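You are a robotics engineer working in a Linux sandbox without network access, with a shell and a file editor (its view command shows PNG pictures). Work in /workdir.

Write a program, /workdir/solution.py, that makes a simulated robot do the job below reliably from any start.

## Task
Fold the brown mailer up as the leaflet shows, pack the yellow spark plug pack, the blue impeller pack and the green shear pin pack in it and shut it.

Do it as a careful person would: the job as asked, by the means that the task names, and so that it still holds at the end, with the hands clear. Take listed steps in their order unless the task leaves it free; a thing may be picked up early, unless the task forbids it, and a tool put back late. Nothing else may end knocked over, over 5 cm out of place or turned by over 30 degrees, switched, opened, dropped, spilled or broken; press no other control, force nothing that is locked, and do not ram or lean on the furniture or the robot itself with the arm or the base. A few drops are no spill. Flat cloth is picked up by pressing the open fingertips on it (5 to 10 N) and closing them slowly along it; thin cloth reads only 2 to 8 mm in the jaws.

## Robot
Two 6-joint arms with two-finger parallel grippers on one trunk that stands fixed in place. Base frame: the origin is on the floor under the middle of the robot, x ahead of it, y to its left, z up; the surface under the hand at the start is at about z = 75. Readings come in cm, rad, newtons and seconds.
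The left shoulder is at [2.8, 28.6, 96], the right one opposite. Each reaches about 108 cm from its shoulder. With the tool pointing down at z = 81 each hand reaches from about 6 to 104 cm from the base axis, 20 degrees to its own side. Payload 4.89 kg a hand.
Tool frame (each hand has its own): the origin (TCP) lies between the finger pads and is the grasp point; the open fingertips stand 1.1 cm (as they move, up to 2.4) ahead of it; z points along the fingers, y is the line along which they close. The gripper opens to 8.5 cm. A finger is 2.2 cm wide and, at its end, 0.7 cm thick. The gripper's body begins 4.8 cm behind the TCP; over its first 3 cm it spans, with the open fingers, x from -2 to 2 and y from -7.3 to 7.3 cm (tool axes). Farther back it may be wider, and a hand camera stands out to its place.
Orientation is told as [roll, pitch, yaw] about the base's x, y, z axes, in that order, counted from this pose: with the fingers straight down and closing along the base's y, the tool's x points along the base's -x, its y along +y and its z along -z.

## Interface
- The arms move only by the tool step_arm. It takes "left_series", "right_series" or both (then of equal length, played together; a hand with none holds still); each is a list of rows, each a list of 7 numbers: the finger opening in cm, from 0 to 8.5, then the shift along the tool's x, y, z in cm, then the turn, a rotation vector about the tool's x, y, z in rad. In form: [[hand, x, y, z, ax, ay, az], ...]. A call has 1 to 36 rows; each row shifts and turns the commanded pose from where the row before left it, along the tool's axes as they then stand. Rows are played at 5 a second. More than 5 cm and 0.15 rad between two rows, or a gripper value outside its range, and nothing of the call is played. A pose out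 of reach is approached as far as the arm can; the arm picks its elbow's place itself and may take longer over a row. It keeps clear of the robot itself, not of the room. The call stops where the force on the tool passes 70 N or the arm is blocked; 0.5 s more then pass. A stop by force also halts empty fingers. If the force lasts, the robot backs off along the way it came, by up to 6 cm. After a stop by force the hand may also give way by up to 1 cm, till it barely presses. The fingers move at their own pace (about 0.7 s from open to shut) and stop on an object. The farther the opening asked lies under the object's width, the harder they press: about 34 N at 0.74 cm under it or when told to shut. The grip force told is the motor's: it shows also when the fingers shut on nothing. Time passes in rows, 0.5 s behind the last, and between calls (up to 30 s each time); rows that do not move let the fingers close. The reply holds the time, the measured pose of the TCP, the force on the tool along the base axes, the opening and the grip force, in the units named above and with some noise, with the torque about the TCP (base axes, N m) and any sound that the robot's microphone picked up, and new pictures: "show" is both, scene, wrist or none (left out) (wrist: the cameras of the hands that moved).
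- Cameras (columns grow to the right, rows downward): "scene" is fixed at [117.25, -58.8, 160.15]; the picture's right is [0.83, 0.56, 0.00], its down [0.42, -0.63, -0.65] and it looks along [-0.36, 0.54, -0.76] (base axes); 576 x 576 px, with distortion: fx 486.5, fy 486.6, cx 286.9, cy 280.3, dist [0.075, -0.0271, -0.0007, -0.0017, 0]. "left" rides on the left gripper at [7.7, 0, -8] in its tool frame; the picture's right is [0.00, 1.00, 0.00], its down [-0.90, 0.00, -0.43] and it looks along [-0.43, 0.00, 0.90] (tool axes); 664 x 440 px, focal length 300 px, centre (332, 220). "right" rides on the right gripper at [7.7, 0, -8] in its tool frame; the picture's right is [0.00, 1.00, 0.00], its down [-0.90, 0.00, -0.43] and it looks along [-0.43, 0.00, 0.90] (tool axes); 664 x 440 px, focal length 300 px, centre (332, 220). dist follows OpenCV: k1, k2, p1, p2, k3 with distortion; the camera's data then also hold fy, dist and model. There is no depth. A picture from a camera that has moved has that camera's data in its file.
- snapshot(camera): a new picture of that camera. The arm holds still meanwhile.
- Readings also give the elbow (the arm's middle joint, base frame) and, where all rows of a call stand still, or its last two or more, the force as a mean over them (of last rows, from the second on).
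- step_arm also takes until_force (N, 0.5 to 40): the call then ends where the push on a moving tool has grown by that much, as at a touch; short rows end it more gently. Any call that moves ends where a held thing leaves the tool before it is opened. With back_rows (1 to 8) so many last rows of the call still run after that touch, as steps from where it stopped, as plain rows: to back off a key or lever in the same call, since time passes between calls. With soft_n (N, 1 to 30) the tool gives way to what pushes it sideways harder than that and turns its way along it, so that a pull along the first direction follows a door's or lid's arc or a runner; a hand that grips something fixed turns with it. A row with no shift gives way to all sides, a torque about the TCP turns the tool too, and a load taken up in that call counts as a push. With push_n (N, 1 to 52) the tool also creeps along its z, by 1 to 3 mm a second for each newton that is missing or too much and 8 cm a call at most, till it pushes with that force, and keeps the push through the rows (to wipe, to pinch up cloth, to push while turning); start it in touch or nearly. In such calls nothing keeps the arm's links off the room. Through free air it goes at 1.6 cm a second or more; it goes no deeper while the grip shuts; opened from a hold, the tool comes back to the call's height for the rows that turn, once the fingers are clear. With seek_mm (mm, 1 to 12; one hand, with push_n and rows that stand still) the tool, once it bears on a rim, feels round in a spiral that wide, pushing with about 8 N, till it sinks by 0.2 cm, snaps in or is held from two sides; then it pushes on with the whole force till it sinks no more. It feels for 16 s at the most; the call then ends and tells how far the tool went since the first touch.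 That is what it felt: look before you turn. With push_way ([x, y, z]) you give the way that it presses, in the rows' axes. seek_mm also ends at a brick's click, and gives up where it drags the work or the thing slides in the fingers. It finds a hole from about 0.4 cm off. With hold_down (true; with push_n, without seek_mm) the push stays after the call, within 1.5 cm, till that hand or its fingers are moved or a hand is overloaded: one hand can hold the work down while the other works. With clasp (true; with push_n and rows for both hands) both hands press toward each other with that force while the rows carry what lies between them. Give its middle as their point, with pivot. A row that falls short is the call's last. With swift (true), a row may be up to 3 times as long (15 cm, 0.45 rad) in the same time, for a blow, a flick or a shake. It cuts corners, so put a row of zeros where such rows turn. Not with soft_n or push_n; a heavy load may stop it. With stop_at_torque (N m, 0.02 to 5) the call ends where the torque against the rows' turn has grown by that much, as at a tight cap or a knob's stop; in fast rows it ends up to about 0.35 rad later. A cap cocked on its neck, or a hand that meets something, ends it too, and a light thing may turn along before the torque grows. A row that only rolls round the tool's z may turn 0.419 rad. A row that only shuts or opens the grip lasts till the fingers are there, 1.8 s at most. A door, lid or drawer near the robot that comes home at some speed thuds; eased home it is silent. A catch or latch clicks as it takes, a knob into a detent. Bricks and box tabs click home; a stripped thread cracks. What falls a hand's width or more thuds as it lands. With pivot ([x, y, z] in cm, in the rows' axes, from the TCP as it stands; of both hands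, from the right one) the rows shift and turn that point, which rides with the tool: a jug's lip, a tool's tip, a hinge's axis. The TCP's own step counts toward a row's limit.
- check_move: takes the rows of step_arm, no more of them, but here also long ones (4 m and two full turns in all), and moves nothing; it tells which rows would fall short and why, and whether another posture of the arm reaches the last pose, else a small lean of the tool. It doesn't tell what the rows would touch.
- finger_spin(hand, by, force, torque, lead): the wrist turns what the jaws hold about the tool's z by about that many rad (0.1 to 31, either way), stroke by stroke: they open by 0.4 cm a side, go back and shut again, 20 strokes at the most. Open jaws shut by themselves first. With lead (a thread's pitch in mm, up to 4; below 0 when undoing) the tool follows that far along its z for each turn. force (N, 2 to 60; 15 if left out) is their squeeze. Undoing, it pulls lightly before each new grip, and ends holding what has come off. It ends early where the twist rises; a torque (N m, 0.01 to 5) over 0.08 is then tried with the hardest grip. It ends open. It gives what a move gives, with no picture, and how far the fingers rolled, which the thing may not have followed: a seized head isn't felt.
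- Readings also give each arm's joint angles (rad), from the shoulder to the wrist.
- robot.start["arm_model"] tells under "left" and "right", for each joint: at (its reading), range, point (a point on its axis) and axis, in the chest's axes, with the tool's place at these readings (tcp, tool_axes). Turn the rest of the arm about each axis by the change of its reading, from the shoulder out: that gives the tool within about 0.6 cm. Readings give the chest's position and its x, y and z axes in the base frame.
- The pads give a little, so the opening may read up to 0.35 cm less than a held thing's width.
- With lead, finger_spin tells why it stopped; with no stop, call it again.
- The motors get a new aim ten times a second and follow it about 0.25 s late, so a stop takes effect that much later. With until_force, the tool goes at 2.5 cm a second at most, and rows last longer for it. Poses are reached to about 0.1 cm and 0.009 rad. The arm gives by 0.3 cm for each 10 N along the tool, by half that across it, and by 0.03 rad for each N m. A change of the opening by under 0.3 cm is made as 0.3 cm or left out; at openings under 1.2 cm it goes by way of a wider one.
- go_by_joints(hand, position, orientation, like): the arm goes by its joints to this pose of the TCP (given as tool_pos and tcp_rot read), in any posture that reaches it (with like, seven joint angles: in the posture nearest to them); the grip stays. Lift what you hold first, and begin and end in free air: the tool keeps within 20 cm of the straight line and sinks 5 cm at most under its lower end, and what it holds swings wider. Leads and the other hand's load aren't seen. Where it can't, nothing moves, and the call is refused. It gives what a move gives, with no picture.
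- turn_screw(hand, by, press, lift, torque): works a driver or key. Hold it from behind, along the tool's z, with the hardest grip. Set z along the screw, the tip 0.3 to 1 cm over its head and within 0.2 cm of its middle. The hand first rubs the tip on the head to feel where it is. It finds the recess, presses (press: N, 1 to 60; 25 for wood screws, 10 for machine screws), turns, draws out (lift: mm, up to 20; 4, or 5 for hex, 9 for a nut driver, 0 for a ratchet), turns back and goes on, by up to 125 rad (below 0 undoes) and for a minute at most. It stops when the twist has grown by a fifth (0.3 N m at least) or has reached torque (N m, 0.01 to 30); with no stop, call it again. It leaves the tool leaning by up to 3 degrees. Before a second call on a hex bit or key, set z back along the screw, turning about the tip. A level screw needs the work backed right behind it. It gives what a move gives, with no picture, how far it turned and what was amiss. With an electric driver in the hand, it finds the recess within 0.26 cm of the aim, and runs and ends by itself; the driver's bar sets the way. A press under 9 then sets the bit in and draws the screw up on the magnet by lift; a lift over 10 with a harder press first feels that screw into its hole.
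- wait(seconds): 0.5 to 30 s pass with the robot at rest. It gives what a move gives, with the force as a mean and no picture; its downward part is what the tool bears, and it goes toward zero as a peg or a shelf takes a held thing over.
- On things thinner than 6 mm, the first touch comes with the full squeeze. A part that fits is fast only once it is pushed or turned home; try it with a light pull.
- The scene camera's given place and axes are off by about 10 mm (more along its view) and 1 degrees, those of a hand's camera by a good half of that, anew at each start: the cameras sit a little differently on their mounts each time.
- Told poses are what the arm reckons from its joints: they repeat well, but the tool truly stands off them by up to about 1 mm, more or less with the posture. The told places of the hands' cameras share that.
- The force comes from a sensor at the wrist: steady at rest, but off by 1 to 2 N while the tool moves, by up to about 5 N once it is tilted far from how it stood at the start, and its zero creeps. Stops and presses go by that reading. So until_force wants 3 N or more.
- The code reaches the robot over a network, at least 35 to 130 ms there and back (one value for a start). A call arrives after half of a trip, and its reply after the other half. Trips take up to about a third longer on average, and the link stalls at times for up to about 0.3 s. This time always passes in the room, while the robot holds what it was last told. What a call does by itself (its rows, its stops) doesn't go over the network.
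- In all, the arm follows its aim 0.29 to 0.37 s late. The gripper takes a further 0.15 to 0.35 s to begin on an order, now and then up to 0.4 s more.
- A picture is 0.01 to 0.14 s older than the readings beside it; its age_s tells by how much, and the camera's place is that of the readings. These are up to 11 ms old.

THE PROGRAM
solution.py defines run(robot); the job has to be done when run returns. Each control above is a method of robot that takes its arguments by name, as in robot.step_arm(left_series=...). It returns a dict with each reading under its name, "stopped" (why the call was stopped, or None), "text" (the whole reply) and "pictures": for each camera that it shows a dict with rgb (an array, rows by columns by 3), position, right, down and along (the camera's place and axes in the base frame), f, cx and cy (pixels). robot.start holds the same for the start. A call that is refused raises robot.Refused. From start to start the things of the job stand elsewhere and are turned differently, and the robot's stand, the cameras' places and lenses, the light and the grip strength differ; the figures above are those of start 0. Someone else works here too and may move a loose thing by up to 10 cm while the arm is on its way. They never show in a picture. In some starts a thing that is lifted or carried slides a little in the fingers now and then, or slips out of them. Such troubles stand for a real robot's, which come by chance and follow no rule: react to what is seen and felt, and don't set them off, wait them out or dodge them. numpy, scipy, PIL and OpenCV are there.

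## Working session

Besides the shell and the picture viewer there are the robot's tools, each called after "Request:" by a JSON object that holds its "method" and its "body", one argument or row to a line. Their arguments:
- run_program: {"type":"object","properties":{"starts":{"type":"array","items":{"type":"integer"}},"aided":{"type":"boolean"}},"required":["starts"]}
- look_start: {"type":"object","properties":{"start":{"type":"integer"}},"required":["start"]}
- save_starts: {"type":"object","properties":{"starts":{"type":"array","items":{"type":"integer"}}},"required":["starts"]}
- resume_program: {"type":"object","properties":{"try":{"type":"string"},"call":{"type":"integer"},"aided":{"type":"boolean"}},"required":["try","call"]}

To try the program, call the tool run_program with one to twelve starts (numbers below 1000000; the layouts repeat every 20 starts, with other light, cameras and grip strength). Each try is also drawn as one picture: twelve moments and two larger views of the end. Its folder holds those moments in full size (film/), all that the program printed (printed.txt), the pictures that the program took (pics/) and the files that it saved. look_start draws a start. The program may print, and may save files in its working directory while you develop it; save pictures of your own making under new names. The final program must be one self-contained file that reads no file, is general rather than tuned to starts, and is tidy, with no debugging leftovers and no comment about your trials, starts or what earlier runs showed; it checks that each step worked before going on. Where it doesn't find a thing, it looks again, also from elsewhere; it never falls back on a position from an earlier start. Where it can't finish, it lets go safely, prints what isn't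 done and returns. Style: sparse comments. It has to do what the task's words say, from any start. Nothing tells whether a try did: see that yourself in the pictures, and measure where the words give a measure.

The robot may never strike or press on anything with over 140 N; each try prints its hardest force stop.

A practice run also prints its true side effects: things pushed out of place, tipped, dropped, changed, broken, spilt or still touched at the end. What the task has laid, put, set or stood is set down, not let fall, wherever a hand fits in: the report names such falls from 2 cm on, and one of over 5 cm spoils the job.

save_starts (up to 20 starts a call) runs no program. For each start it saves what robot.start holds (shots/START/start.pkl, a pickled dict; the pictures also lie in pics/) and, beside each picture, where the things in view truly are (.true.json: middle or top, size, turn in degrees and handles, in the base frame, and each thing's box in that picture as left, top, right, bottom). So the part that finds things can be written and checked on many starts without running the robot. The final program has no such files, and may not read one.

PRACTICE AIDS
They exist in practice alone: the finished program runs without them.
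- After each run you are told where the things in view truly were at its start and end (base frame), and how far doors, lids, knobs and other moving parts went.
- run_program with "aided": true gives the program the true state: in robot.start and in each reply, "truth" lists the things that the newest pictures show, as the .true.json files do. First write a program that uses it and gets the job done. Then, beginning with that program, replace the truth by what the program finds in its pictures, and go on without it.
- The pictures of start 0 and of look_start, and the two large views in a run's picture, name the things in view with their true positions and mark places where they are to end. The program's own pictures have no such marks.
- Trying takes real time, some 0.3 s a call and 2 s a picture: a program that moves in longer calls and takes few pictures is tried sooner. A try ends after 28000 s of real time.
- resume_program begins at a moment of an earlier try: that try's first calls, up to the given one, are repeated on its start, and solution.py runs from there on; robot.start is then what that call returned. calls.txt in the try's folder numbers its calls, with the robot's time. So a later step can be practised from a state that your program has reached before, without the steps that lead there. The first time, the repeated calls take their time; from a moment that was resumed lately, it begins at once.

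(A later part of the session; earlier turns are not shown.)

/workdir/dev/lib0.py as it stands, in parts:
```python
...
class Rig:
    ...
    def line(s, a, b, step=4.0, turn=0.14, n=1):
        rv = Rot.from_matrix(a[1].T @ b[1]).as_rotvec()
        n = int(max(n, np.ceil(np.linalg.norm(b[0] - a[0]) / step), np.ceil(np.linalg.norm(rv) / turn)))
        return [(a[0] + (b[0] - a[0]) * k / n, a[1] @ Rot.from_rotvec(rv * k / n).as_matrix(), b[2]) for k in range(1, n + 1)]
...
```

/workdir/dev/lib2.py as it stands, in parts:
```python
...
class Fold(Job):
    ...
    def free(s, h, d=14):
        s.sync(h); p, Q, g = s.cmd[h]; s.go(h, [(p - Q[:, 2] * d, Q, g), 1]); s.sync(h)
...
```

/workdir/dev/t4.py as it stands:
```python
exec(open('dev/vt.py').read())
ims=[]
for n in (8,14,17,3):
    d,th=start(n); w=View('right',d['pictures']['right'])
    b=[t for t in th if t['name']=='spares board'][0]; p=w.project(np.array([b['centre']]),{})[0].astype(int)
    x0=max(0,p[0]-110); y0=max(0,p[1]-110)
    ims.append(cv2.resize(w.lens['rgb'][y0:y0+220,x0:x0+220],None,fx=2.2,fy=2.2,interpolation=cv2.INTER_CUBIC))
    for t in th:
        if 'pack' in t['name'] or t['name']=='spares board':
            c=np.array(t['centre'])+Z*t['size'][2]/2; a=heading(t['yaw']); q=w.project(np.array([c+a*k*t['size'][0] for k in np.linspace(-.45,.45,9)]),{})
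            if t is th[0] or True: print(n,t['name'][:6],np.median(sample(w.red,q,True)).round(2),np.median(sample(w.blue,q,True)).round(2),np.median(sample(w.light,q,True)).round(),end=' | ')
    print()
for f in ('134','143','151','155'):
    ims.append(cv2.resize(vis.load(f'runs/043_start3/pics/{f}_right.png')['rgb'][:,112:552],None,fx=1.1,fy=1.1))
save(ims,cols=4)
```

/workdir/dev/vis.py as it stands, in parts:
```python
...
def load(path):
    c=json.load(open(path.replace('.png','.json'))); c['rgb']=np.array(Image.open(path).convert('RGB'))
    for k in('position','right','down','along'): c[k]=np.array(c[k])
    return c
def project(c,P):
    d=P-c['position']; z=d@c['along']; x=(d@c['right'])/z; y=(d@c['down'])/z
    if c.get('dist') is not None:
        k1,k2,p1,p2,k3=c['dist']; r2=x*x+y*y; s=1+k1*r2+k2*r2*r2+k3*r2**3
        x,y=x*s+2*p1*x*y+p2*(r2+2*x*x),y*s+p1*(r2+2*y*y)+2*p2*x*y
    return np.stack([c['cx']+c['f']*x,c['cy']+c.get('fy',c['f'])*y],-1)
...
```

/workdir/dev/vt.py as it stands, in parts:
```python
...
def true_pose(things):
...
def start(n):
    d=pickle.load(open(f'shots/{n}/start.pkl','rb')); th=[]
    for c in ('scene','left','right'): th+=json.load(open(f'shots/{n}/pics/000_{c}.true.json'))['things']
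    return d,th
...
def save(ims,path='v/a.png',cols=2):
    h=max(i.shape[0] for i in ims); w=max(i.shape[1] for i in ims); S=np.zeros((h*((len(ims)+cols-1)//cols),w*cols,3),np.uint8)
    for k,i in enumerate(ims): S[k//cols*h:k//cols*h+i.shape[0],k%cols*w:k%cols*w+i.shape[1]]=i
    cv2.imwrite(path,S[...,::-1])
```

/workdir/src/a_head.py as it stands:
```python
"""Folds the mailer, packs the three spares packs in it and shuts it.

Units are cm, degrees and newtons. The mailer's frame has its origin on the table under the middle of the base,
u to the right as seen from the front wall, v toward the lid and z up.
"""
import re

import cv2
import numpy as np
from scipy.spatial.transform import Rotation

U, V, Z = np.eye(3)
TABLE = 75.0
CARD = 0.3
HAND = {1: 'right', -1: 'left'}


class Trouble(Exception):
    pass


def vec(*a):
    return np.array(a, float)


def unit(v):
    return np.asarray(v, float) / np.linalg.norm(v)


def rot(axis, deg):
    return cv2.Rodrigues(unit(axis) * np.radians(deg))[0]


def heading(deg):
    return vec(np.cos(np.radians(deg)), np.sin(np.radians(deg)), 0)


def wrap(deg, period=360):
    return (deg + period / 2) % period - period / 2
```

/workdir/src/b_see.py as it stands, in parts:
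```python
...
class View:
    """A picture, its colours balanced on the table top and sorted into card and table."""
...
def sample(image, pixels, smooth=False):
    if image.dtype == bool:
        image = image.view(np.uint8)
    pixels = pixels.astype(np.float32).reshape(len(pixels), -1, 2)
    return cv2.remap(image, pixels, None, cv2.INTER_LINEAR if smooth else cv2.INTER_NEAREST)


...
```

View /workdir/start0/pics/000_scene.png

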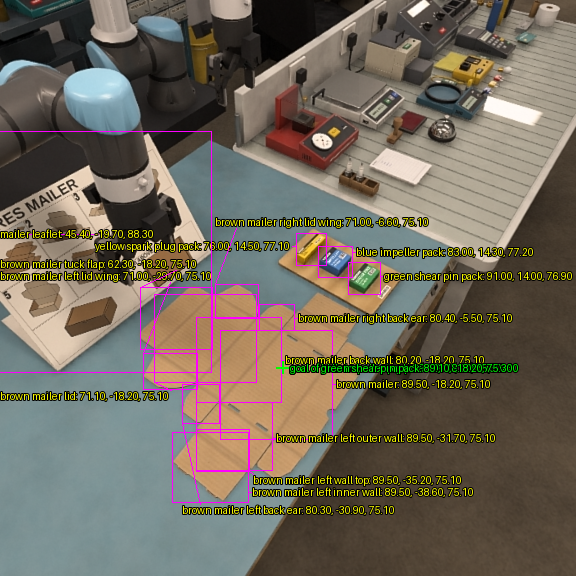

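View /workdir/runs/043_start3/film.png

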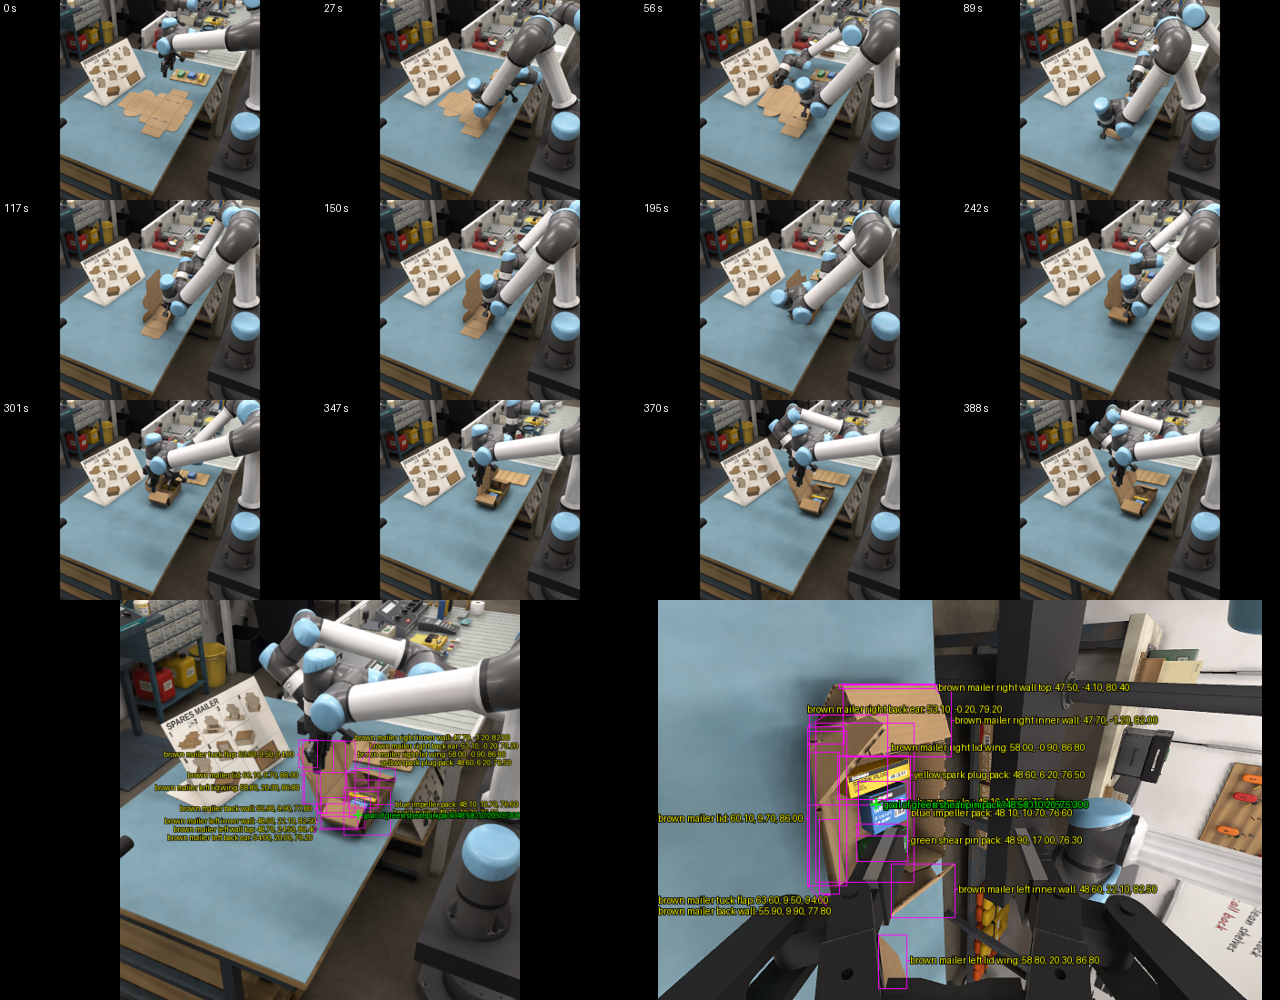

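```bash
cd /workdir && cat tab.py; python3 tab.py; python3 - <<'E'
import pickle
d=pickle.load(open('shots/3/start.pkl','rb'))
print(d.keys()); print(d['arm_model']); print(d['text'])
print({k:v for k,v in d['pictures']['scene'].items() if k!='rgb'})
E
cat runs/037_start2/printed.txt | cut -c1-300 | tail -40
```

```text
import json,pickle,numpy as np
for i in range(20):
    T={}
    for c in ['scene','left','right']:
        for t in json.load(open(f'shots/{i}/pics/000_{c}.true.json'))['things']: T[t['name']]=t
    s=pickle.load(open(f'shots/{i}/start.pkl','rb'))
    def g(n):
        t=T.get(n)
        return '-' if t is None else f"{t['centre']} {t.get('yaw')}"
    m=T.get('brown mailer')
    print(i,'M',g('brown mailer'),m and m['size'],'lid',T.get('brown mailer lid',{}).get('centre'),'L',g('mailer leaflet'),'Y',g('yellow spark plug pack'),'B',g('blue impeller pack'),'G',g('green shear pin pack'))
    print('    ',s['left_tool_pos'],s['right_tool_pos'],s['left_tcp_rot'],s['right_tcp_rot'],s['chest position'],s['pictures']['scene']['position'],s['pictures']['scene']['f'],s['pictures']['left']['f'],s['pictures']['right']['f'], [T[n]['size'] for n in T if 'pack' in n][:3])
0 M [89.5, -18.2, 75.1] 90.0 [20.6, 12.3, 0.3] lid [71.1, -18.2, 75.1] L [45.4, -19.7, 88.3] 86.0 Y [76.0, 14.5, 77.1] 88.0 B [83.0, 14.3, 77.2] 88.0 G [91.0, 14.0, 76.9] 88.0
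     [53.45, 16.95, 108.62] [68.5, -25.55, 102.34] [0.0, -0.002, 0.0] [0.0, 0.0, 0.0] [-0.02, 0.01, 95.99] [117.25 -58.8  160.15] 486.5 300.5 300.5 [[9.0, 2.6, 2.4], [5.6, 5.4, 2.6], [7.0, 4.2, 2.0]]
1 M [53.2, 9.5, 75.2] -122.0 [20.6, 12.3, 0.3] lid None L - Y [57.8, -24.2, 77.1] -91.0 B [50.8, -24.1, 77.2] -91.0 G [42.8, -23.9, 76.9] -91.0
     [57.85, 17.85, 103.57] [68.81, -34.95, 99.35] [0.0, 0.0, 0.0] [-0.004, -0.002, 0.0] [-0.0, 0.01, 96.0] [ 37.85 -63.62 153.83] 709.0 300.5 300.5 [[9.0, 2.6, 2.4], [5.6, 5.4, 2.6], [7.0, 4.2, 2.0]]
2 M [46.3, 17.7, 75.1] -74.0 [20.6, 12.3, 0.3] lid [64.0, 22.9, 75.1] L [91.1, 19.5, 88.3] -93.0 Y [59.5, -17.5, 77.1] -91.0 B [52.5, -17.4, 77.2] -91.0 G [44.5, -17.2, 76.9] -91.0
     [68.35, 23.28, 103.19] [57.97, -26.83, 101.57] [0.0, 0.0, -0.002] [0.0, 0.0, -0.002] [-0.01, -0.0, 96.01] [ 36.04  81.72 135.81] 485.6 300.5 300.5 [[9.0, 2.6, 2.4], [5.6, 5.4, 2.6], [7.0, 4.2, 2.0]]
3 M [52.9, 18.7, 75.1] -90.0 [20.6, 12.3, 0.3] lid [71.4, 18.8, 75.1] L - Y [45.0, -23.7, 77.1] 94.0 B [51.9, -23.2, 77.2] 94.0 G [59.9, -22.6, 76.9] 94.0
     [53.84, 15.6, 100.45] [69.74, -24.95, 102.01] [0.0, 0.0, 0.0] [0.0, 0.0, 0.0] [0.03, -0.01, 95.99] [  1.77 135.41 178.33] 777.3 300.5 300.5 [[9.0, 2.6, 2.4], [5.6, 5.4, 2.6], [7.0, 4.2, 2.0]]
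4 M [47.2, 10.4, 75.1] -117.0 [20.6, 12.3, 0.3] lid [63.7, 2.1, 75.1] L - Y [59.1, -21.8, 77.1] -90.0 B [52.1, -21.8, 77.2] -90.0 G [44.1, -21.7, 76.9] -90.0
     [61.7, 18.6, 103.25] [60.35, -34.89, 103.44] [0.0, 0.0, -0.002] [-0.002, 0.0, -0.002] [-0.01, 0.01, 96.01] [ 30.81 -45.35 161.33] 591.5 300.5 300.5 [[9.0, 2.6, 2.4], [5.6, 5.4, 2.6], [7.0, 4.2, 2.0]]
5 M [53.8, 8.4, 75.1] -66.0 [20.6, 12.3, 0.3] lid [70.7, 15.8, 75.1] L - Y [68.4, -24.3, 77.1] -91.0 B [61.4, -24.1, 77.2] -91.0 G [53.4, -24.0, 76.9] -91.0
     [61.87, 12.32, 107.62] [64.64, -39.06, 98.67] [0.0, 0.0, 0.0] [0.0, 0.0, 0.0] [0.01, -0.01, 95.99] [ 33.74  60.6  150.69] 492.5 300.5 300.5 [[9.0, 2.6, 2.4], [5.6, 5.4, 2.6], [7.0, 4.2, 2.0]]
6 M [57.8, 31.9, 75.1] -64.0 [20.6, 12.3, 0.3] lid [74.4, 40.0, 75.1] L - Y [49.5, 0.7, 77.1] 81.0 B [56.4, -0.3, 77.2] 81.0 G [64.3, -1.5, 76.9] 81.0
     [62.53, 50.86, 100.64] [58.94, -13.11, 101.47] [0.0, 0.0, 0.0] [0.0, 0.0, 0.0] [-0.0, -0.02, 96.01] [ 13.27 -26.06 156.92] 657.1 300.5 300.5 [[9.0, 2.6, 2.4], [5.6, 5.4, 2.6], [7.0, 4.2, 2.0]]
7 M [47.7, 26.1, 75.1] -92.0 [20.6, 12.3, 0.3] lid [66.1, 25.4, 75.1] L [89.5, 31.8, 88.3] -89.0 Y [54.3, -7.5, 77.1] -86.0 B [47.3, -8.0, 77.2] -86.0 G [39.3, -8.5, 76.9] -86.0
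     [59.98, 40.09, 103.17] [54.38, -13.68, 107.12] [0.0, 0.0, 0.0] [0.002, -0.002, -0.002] [0.0, -0.01, 95.99] [ 10.38 -21.99 162.56] 553.0 300.5 300.5 [[9.0, 2.6, 2.4], [5.6, 5.4, 2.6], [7.0, 4.2, 2.0]]
8 M [52.8, 30.9, 75.1] -103.0 [20.6, 12.3, 0.3] lid [70.8, 26.6, 75.1] L - Y [65.0, -8.4, 77.1] -90.0 B [58.0, -8.4, 77.2] -90.0 G [50.0, -8.5, 76.9] -90.0
     [65.97, 40.41, 98.38] [55.24, -9.14, 101.32] [0.0, 0.001, -0.003] [0.0, 0.0, -0.002] [-0.01, -0.01, 96.0] [  0.26 -76.76 213.23] 777.3 300.5 300.5 [[9.0, 2.6, 2.4], [5.6, 5.4, 2.6], [7.0, 4.2, 2.0]]
9 M [45.9, 22.9, 75.1] -77.0 [20.6, 12.3, 0.3] lid [63.8, 27.2, 75.1] L [89.6, 26.5, 88.3] -91.0 Y [39.9, -10.3, 77.1] 88.0 B [46.9, -10.5, 77.2] 88.0 G [54.9, -10.8, 76.9] 88.0
     [65.39, 33.93, 102.51] [55.22, -9.76, 100.39] [0.0, 0.0, 0.0] [0.0, 0.0, -0.002] [-0.02, 0.01, 95.99] [-15.72  93.38 162.65] 647.7 300.5 300.5 [[9.0, 2.6, 2.4], [5.6, 5.4, 2.6], [7.0, 4.2, 2.0]]
10 M [51.6, 18.5, 75.1] -94.0 [20.6, 12.3, 0.3] lid [70.0, 17.4, 75.1] L - Y [66.2, -22.4, 77.1] -89.0 B [59.2, -22.5, 77.2] -89.0 G [51.2, -22.6, 76.9] -89.0
     [62.48, 29.08, 102.34] [60.5, -34.69, 99.24] [0.0, 0.0, 0.0] [0.0, 0.0, -0.004] [-0.0, -0.01, 96.01] [ 16.63 139.26 174.35] 777.3 300.5 300.5 [[9.0, 2.6, 2.4], [5.6, 5.4, 2.6], [7.0, 4.2, 2.0]]
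11 M [50.6, 16.4, 75.1] -108.0 [20.6, 12.3, 0.3] lid [68.1, 10.7, 75.1] L - Y [45.3, -23.4, 77.1] 89.0 B [52.3, -23.5, 77.2] 89.0 G [60.3, -23.7, 76.9] 89.0
     [54.22, 14.27, 103.58] [59.06, -26.78, 104.98] [0.0, 0.0, -0.002] [0.0, 0.0, -0.002] [-0.04, -0.01, 96.0] [ 30.24 105.57 158.37] 762.5 300.5 300.5 [[9.0, 2.6, 2.4], [5.6, 5.4, 2.6], [7.0, 4.2, 2.0]]
12 M [51.5, 23.4, 75.1] -44.0 [20.6, 12.3, 0.3] lid [64.3, 36.7, 75.1] L - Y [36.2, -10.9, 77.1] 95.0 B [43.2, -10.3, 77.2] 95.0 G [51.2, -9.5, 76.9] 95.0
     [63.77, 37.29, 105.9] [63.19, -21.73, 105.74] [0.0, 0.0, 0.0] [0.0, 0.002, -0.004] [0.0, 0.01, 96.01] [-14.17 148.79 174.82] 777.3 300.5 300.5 [[9.0, 2.6, 2.4], [5.6, 5.4, 2.6], [7.0, 4.2, 2.0]]
13 M [52.8, 14.6, 75.1] -63.0 [20.6, 12.3, 0.3] lid [69.2, 23.1, 75.1] L - Y [71.2, -16.8, 77.1] -89.0 B [64.2, -16.9, 77.2] -89.0 G [56.2, -17.1, 76.9] -89.0
     [63.84, 25.12, 108.14] [67.67, -23.73, 99.6] [0.0, 0.0, -0.002] [0.0, 0.0, -0.002] [0.02, -0.01, 95.98] [ 36.47  69.86 144.64] 488.5 300.5 300.5 [[9.0, 2.6, 2.4], [5.6, 5.4, 2.6], [7.0, 4.2, 2.0]]
14 M [53.4, 14.7, 75.1] -69.0 [20.6, 12.3, 0.3] lid [70.6, 21.3, 75.1] L - Y [67.8, -27.5, 77.1] -112.0 B [61.3, -24.9, 77.2] -112.0 G [53.9, -21.9, 76.9] -112.0
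     [66.99, 20.35, 102.99] [52.86, -29.43, 101.47] [0.0, 0.0, 0.0] [0.0, 0.0, 0.0] [-0.0, 0.0, 96.01] [ 25.66  99.94 161.19] 725.3 300.5 300.5 [[9.0, 2.6, 2.4], [5.6, 5.4, 2.6], [7.0, 4.2, 2.0]]
15 M [51.5, 4.6, 75.1] -127.0 [20.6, 12.3, 0.3] lid [66.2, -6.5, 75.1] L [91.4, 12.4, 88.3] -90.0 Y [58.4, -30.0, 77.1] -91.0 B [51.4, -29.9, 77.2] -91.0 G [43.4, -29.7, 76.9] -91.0
     [64.55, 16.59, 105.44] [53.75, -36.32, 108.69] [0.0, 0.002, 0.0] [0.0, -0.002, 0.0] [-0.0, 0.01, 96.0] [ 16.04  92.16 164.62] 777.3 300.5 300.5 [[9.0, 2.6, 2.4], [5.6, 5.4, 2.6], [7.0, 4.2, 2.0]]
16 M [53.3, 10.0, 75.1] -65.0 [20.6, 12.3, 0.3] lid [70.0, 17.8, 75.1] L - Y [65.0, -23.7, 77.1] -89.0 B [58.0, -23.8, 77.2] -89.0 G [50.0, -23.9, 76.9] -89.0
     [54.28, 14.1, 100.78] [53.14, -33.43, 103.41] [0.0, 0.0, 0.0] [0.0, 0.0, 0.002] [-0.0, 0.0, 96.0] [  7.62 -98.04 213.23] 777.3 300.5 300.5 [[9.0, 2.6, 2.4], [5.6, 5.4, 2.6], [7.0, 4.2, 2.0]]
17 M [54.2, 7.0, 75.1] -53.0 [20.6, 12.3, 0.3] lid [68.9, 18.1, 75.1] L - Y [51.6, -21.2, 77.1] 81.0 B [58.5, -22.3, 77.2] 81.0 G [66.4, -23.6, 76.9] 81.0
     [64.62, 19.47, 99.76] [58.43, -34.06, 103.33] [0.0, 0.0, -0.002] [-0.001, -0.002, 0.002] [-0.01, -0.0, 95.98] [ 25.81 127.61 189.04] 777.3 300.5 300.5 [[9.0, 2.6, 2.4], [5.6, 5.4, 2.6], [7.0, 4.2, 2.0]]
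18 M [48.0, 20.0, 75.1] -105.0 [20.6, 12.3, 0.3] lid None L - Y [58.1, -11.2, 77.1] -69.0 B [51.6, -13.7, 77.2] -69.0 G [44.1, -16.6, 76.9] -69.0
     [55.87, 33.88, 108.76] [63.86, -24.03, 99.98] [0.0, 0.0, -0.002] [0.0, 0.0, -0.002] [0.01, -0.02, 96.01] [ 15.92 -25.63 160.62] 608.6 300.5 300.5 [[9.0, 2.6, 2.4], [5.6, 5.4, 2.6], [7.0, 4.2, 2.0]]
19 M [46.5, 17.9, 75.1] -52.0 [20.6, 12.3, 0.3] lid [60.9, 29.4, 75.1] L - Y [47.6, -12.5, 77.1] 57.0 B [53.4, -16.3, 77.2] 57.0 G [60.1, -20.7, 76.9] 57.0
     [59.26, 29.36, 101.33] [55.93, -23.92, 104.27] [0.0, 0.0, 0.0] [0.0, 0.0, -0.001] [0.0, -0.0, 96.01] [  1.3  -47.57 189.94] 777.3 300.5 300.5 [[9.0, 2.6, 2.4], [5.6, 5.4, 2.6], [7.0, 4.2, 2.0]]
dict_keys(['stopped', 'text', 'time', 'left_tool_pos', 'left_tcp_rot', 'left_contact_force', 'left_wrist_torque', 'left_finger_gap', 'left_finger_force', 'left_joint angles', 'left_elbow', 'right_tool_pos', 'right_tcp_rot', 'right_contact_force', 'right_wrist_torque', 'right_finger_gap', 'right_finger_force', 'right_joint angles', 'right_elbow', 'chest position', 'chest axes', 'pictures', 'arm_model'])
{'left': {'at': [0.25604, 0.14364, 0.0, 1.77605, 1.92073, 1.57027, 0.25587], 'range': [[-2.96706, 2.96706], [-1.65806, 1.95477], [0.0, 0.0], [0.03491, 2.86234], [-1.15192, 4.76475], [-2.96706, 2.96706], [-3.05433, 3.05433]], 'point': [[6.0, 42.0, 0.0], [2.51, 28.65, 0.0], [2.51, 28.65, 0.0], [11.71, 39.78, 42.06], [47.35, 30.45, 28.66], [44.13, 18.17, 28.66], [53.81, 15.63, 18.67]], 'axis': [[0.0, 0.0, -1.0], [0.2532, 0.9674, 0.0], [0.0, 0.0, 0.0], [0.2532, 0.9674, 0.0], [-0.2532, -0.9674, 0.0], [0.9674, -0.2532, 0.0009], [-0.0007, 0.0007, 1.0]], 'slides': [False, False, False, False, False, False, False], 'tcp': [53.82, 15.62, 4.46], 'tool_axes': [[-1.0, 0.0001, -0.0007], [0.0001,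 1.0, -0.0007], [0.0007, -0.0007, -1.0]]}, 'right': {'at': [0.05742, 0.39741, 0.0, 1.40464, 1.80258, 1.57097, 0.05725], 'range': [[-2.96706, 2.96706], [-1.65806, 1.95477], [0.0, 0.0], [0.03491, 2.86234], [-1.15192, 4.76475], [-2.96706, 2.96706], [-3.05433, 3.05433]], 'point': [[6.0, -42.0, 0.0], [5.21, -28.22, 0.0], [5.21, -28.22, 0.0], [22.38, -40.36, 39.19], [60.47, -38.17, 30.21], [59.75, -25.49, 30.21], [69.73, -24.92, 20.21]], 'axis': [[0.0, 0.0, 1.0], [-0.0573, 0.9984, 0.0], [0.0, 0.0, 0.0], [-0.0573, 0.9984, 0.0], [0.0573, -0.9984, 0.0], [-0.9984, -0.0573, -0.0005], [0.0005, -0.0001, -1.0]], 'slides': [False, False, False, False, False, False, False], 'tcp': [69.74, -24.92, 6.01], 'tool_axes': [[-1.0, -0.0001, -0.0005], [-0.0001, 1.0, -0.0001], [0.0005, -0.0001, -1.0]]}}
time: 0.0
left_tool_pos: [53.84, 15.6, 100.45]
left_tcp_rot: [0.0, 0.0, 0.0]
left_contact_force: [0.0, 0.0, 0.0]
left_wrist_torque: [0.0, 0.0, 0.0]
left_finger_gap: 8.5
left_finger_force: 0.0
left_joint angles: [0.257, 0.143, 0.0, 1.777, 1.92, 1.571, 0.257]
left_elbow: [11.7, 39.79, 138.09]
right_tool_pos: [69.74, -24.95, 102.01]
right_tcp_rot: [0.0, 0.0, 0.0]
right_contact_force: [0.0, 0.0, 0.0]
right_wrist_torque: [0.0, 0.0, 0.0]
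right_finger_gap: 8.5
right_finger_force: 0.0
right_joint angles: [0.058, 0.398, 0.0, 1.405, 1.803, 1.571, 0.058]
right_elbow: [22.4, -40.4, 135.2]
chest position: [0.03, -0.01, 95.99]
chest axes: [[1.0, -0.0004, 0.0], [0.0004, 1.0, 0.0], [0.0, 0.0, 1.0]]
{'position': array([  1.77, 135.41, 178.33]), 'right': array([-0.9012, -0.4334,  0.    ]), 'down': array([-0.2523,  0.5246, -0.8131]), 'along': array([ 0.3524, -0.7327, -0.5822]), 'f': 777.3, 'cx': 286.9, 'cy': 280.3, 'fy': 777.5, 'dist': array([ 0.075 , -0.0271, -0.0007, -0.0017,  0.    ]), 'model': 'radial', 'age_s': 0.026}
rolled t=201 l tip[-8.78 -0.    1.85] F[-0.6  1.1  2.6] g3.72 | backwall=86 frontwall=90 Lbackear=90 Lfrontear=90 Linnerwall=53 Llidwing=1 Louterwall=90 Lwalltop=98 Rbackear=86 Rfrontear=88 Routerwall=1 | [46.28 19.91] -90.0
pinched t=204 l tip[-10.     0.03   1.89] F[-1.  -1.2  6. ] g0.93 | backwall=86 frontwall=90 Lbackear=90 Lfrontear=90 Linnerwall=109 Llidwing=1 Louterwall=90 Lwalltop=71 Rbackear=86 Rfrontear=88 Routerwall=1 | [46.28 19.91] -90.0
pushed t=205 l tip[-10.     0.03   1.88] F[-0.1 -4.8 22.5] g0.93 | backwall=86 frontwall=90 Lbackear=90 Lfrontear=90 Linnerwall=108 Llidwing=1 Louterwall=90 Lwalltop=72 Rbackear=86 Rfrontear=88 Routerwall=1 | [46.28 19.91] -90.0
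  text: ['heard: click, click']
pushed t=207 l tip[-9.99  0.04  1.65] F[ 0.2 -6.7 33.5] g0.96 | backwall=87 frontwall=90 Lbackear=90 Lfrontear=90 Linnerwall=99 Llidwing=1 Louterwall=90 Lwalltop=82 Rbackear=86 Rfrontear=88 Routerwall=1 | [46.28 19.91] -90.0
look side t=211 l tip[-13.97  -1.85  15.94] F[ 0.4  0.6 -0.1] g0.0 | backwall=88 frontwall=90 Lfrontear=90 Llidwing=1 Louterwall=90 Lwalltop=82 lid=1 Rbackear=86 Rfrontear=88 Routerwall=1 Rwalltop=1 | [46.18 19.88] -90.0
gripped t=216 l tip[-4.34 -6.25  3.32] F[-0.3  2.  -0.8] g0.28 | backwall=88 frontwall=90 Lbackear=90 Lfrontear=90 Linnerwall=97 Louterwall=90 Lwalltop=82 Rbackear=86 Rfrontear=88 Routerwall=1 Rwalltop=1 | [46.18 19.88] -90.0
flap 6.5
up t=230 r tip[11.26  0.03 10.29] F[ 2.7 -0.6  1.3] g0.0 | frontwall=90 Lbackear=90 Lfrontear=90 Linnerwall=97 Louterwall=90 Lwalltop=82 Rbackear=89 Rfrontear=89 Rinnerwall=5 Rlidwing=1 Routerwall=83 Rwalltop=6 | [46.18 19.88] -90.0
rolled t=235 r tip[ 8.84 -0.    1.83] F[-1.6  0.6  1.1] g3.97 | backwall=88 frontwall=90 Lfrontear=90 Linnerwall=97 Louterwall=90 Lwalltop=82 Rbackear=90 Rfrontear=90 Rinnerwall=51 Rlidwing=1 Routerwall=90 Rwalltop=99 | [46.18 19.88] -90.0
pinched t=239 r tip[10.02  0.01  1.81] F[-0.3 -0.4  4.3] g0.93 | frontwall=90 Lbackear=90 Lfrontear=90 Linnerwall=97 Louterwall=90 Lwalltop=82 Rbackear=90 Rfrontear=90 Rinnerwall=110 Rlidwing=1 Routerwall=90 Rwalltop=70 | [46.18 19.88] -90.0
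pushed t=240 r tip[10.01  0.02  1.81] F[ 2.7 -2.8 15.6] g0.93 | frontwall=90 Lbackear=90 Lfrontear=90 Linnerwall=97 Louterwall=90 Lwalltop=82 Rbackear=90 Rfrontear=90 Rinnerwall=110 Rlidwing=1 Routerwall=90 Rwalltop=70 | [46.18 19.88] -90.0
pushed t=242 r tip[10.01  0.02  1.8 ] F[ 3.  -6.5 29.1] g0.93 | frontwall=90 Lbackear=90 Lfrontear=90 Linnerwall=97 Louterwall=90 Lwalltop=82 Rbackear=90 Rfrontear=90 Rinnerwall=109 Rlidwing=1 Routerwall=90 Rwalltop=71 | [46.18 19.88] -90.0
  text: ['heard: click, click']
pushed t=243 r tip[10.    0.05  1.7 ] F[ 4.7 -8.3 36.1] g0.93 | frontwall=90 Lbackear=90 Lfrontear=90 Linnerwall=97 Louterwall=90 Lwalltop=82 Rbackear=90 Rfrontear=90 Rinnerwall=100 Rlidwing=1 Routerwall=90 Rwalltop=80 | [46.18 19.88] -90.0
look side t=247 r tip[13.82 -2.01 16.  ] F[ 0.4  0.2 -0.5] g0.0 | backwall=89 frontwall=90 Lbackear=90 Lfrontear=90 Linnerwall=97 Llidwing=1 Louterwall=90 Lwalltop=82 lid=1 Rlidwing=1 Rwalltop=80 | [46.15 19.97] -89.4
look done t=253 l tip[-15.89  -7.96  17.93] F[ 0.   0.1 -0.3] g8.53 | Lfrontear=90 Llidwing=1 Louterwall=90 Lwalltop=82 lid=1 Rbackear=90 Rinnerwall=99 Rlidwing=1 Routerwall=90 Rwalltop=80 | [46.13 19.97] -89.4
```

```bash
cd /workdir && python3 dev/t4.py >/dev/null; cp v/a.png v/packs.png; cat > dev/t5.py <<'E'
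exec(open('dev/vt.py').read())
xs,ys=np.meshgrid(np.arange(115,15,-0.5),np.arange(80,-70,-0.5),indexing='ij'); P=np.stack([xs,ys,0*xs+75],-1)
ims=[]
for n in range(20):
    d,th=start(n); s=true_pose(th); free=np.zeros(xs.shape,bool); card=free.copy()
    for c in ('scene','left','right'):
        w=View(c,d['pictures'][c]); q=w.project(P,{}); free|=sample(w.table,q)>0; card|=sample(w.card,q)>0
    im=np.zeros(xs.shape+(3,),np.uint8); im[card]=(200,140,60); im[free]=(60,140,200)
    cv2.putText(im,str(n),(3,15),0,0.5,(255,255,255))
    for x in (40,60,80): cv2.line(im,(0,int((115-x)*2)),(8,int((115-x)*2)),(255,255,255))
    cv2.line(im,(160,190),(160,199),(255,255,255))
    ims.append(im)
save(ims,'v/a.png',5)
E
python3 dev/t5.py; cat dev/vis.py | head -30
```

```text
import json, numpy as np, cv2
from PIL import Image
def load(path):
    c=json.load(open(path.replace('.png','.json'))); c['rgb']=np.array(Image.open(path).convert('RGB'))
    for k in('position','right','down','along'): c[k]=np.array(c[k])
    return c
def project(c,P):
    d=P-c['position']; z=d@c['along']; x=(d@c['right'])/z; y=(d@c['down'])/z
    if c.get('dist') is not None:
        k1,k2,p1,p2,k3=c['dist']; r2=x*x+y*y; s=1+k1*r2+k2*r2*r2+k3*r2**3
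        x,y=x*s+2*p1*x*y+p2*(r2+2*x*x),y*s+p1*(r2+2*y*y)+2*p2*x*y
    return np.stack([c['cx']+c['f']*x,c['cy']+c.get('fy',c['f'])*y],-1)
def rect(c,centre,yaw,u0,u1,v0,v1,ppc,z=75.3):
    a=np.radians(yaw); U=np.array([np.cos(a),np.sin(a),0]); V=np.array([-np.sin(a),np.cos(a),0])
    u,v=np.meshgrid(np.arange(u0,u1,1/ppc),np.arange(v1,v0,-1/ppc))
    P=np.array([centre[0],centre[1],z])+u[...,None]*U+v[...,None]*V
    q=project(c,P).astype(np.float32)
    im=cv2.remap(c['rgb'],q[...,0]-0.5,q[...,1]-0.5,cv2.INTER_CUBIC)
    return im
def grid(im,u0,u1,v0,v1,ppc,step=2):
    im=im.copy()
    for u in range(int(np.ceil(u0/step))*step,int(u1)+1,step):
        for v in range(int(np.ceil(v0/step))*step,int(v1)+1,step):
            cv2.drawMarker(im,(int((u-u0)*ppc),int((v1-v)*ppc)),(255,0,0),cv2.MARKER_CROSS,5,1)
        cv2.putText(im,str(u),(int((u-u0)*ppc)-8,12),0,0.4,(255,255,0),1)
    for v in range(int(np.ceil(v0/step))*step,int(v1)+1,step):
        cv2.putText(im,str(v),(0,int((v1-v)*ppc)+4),0,0.4,(255,255,0),1)
    return im
def sheet(paths,out,cols=3,scale=1.0):
    ims=[Image.open(p).convert('RGB') for p in paths]
```

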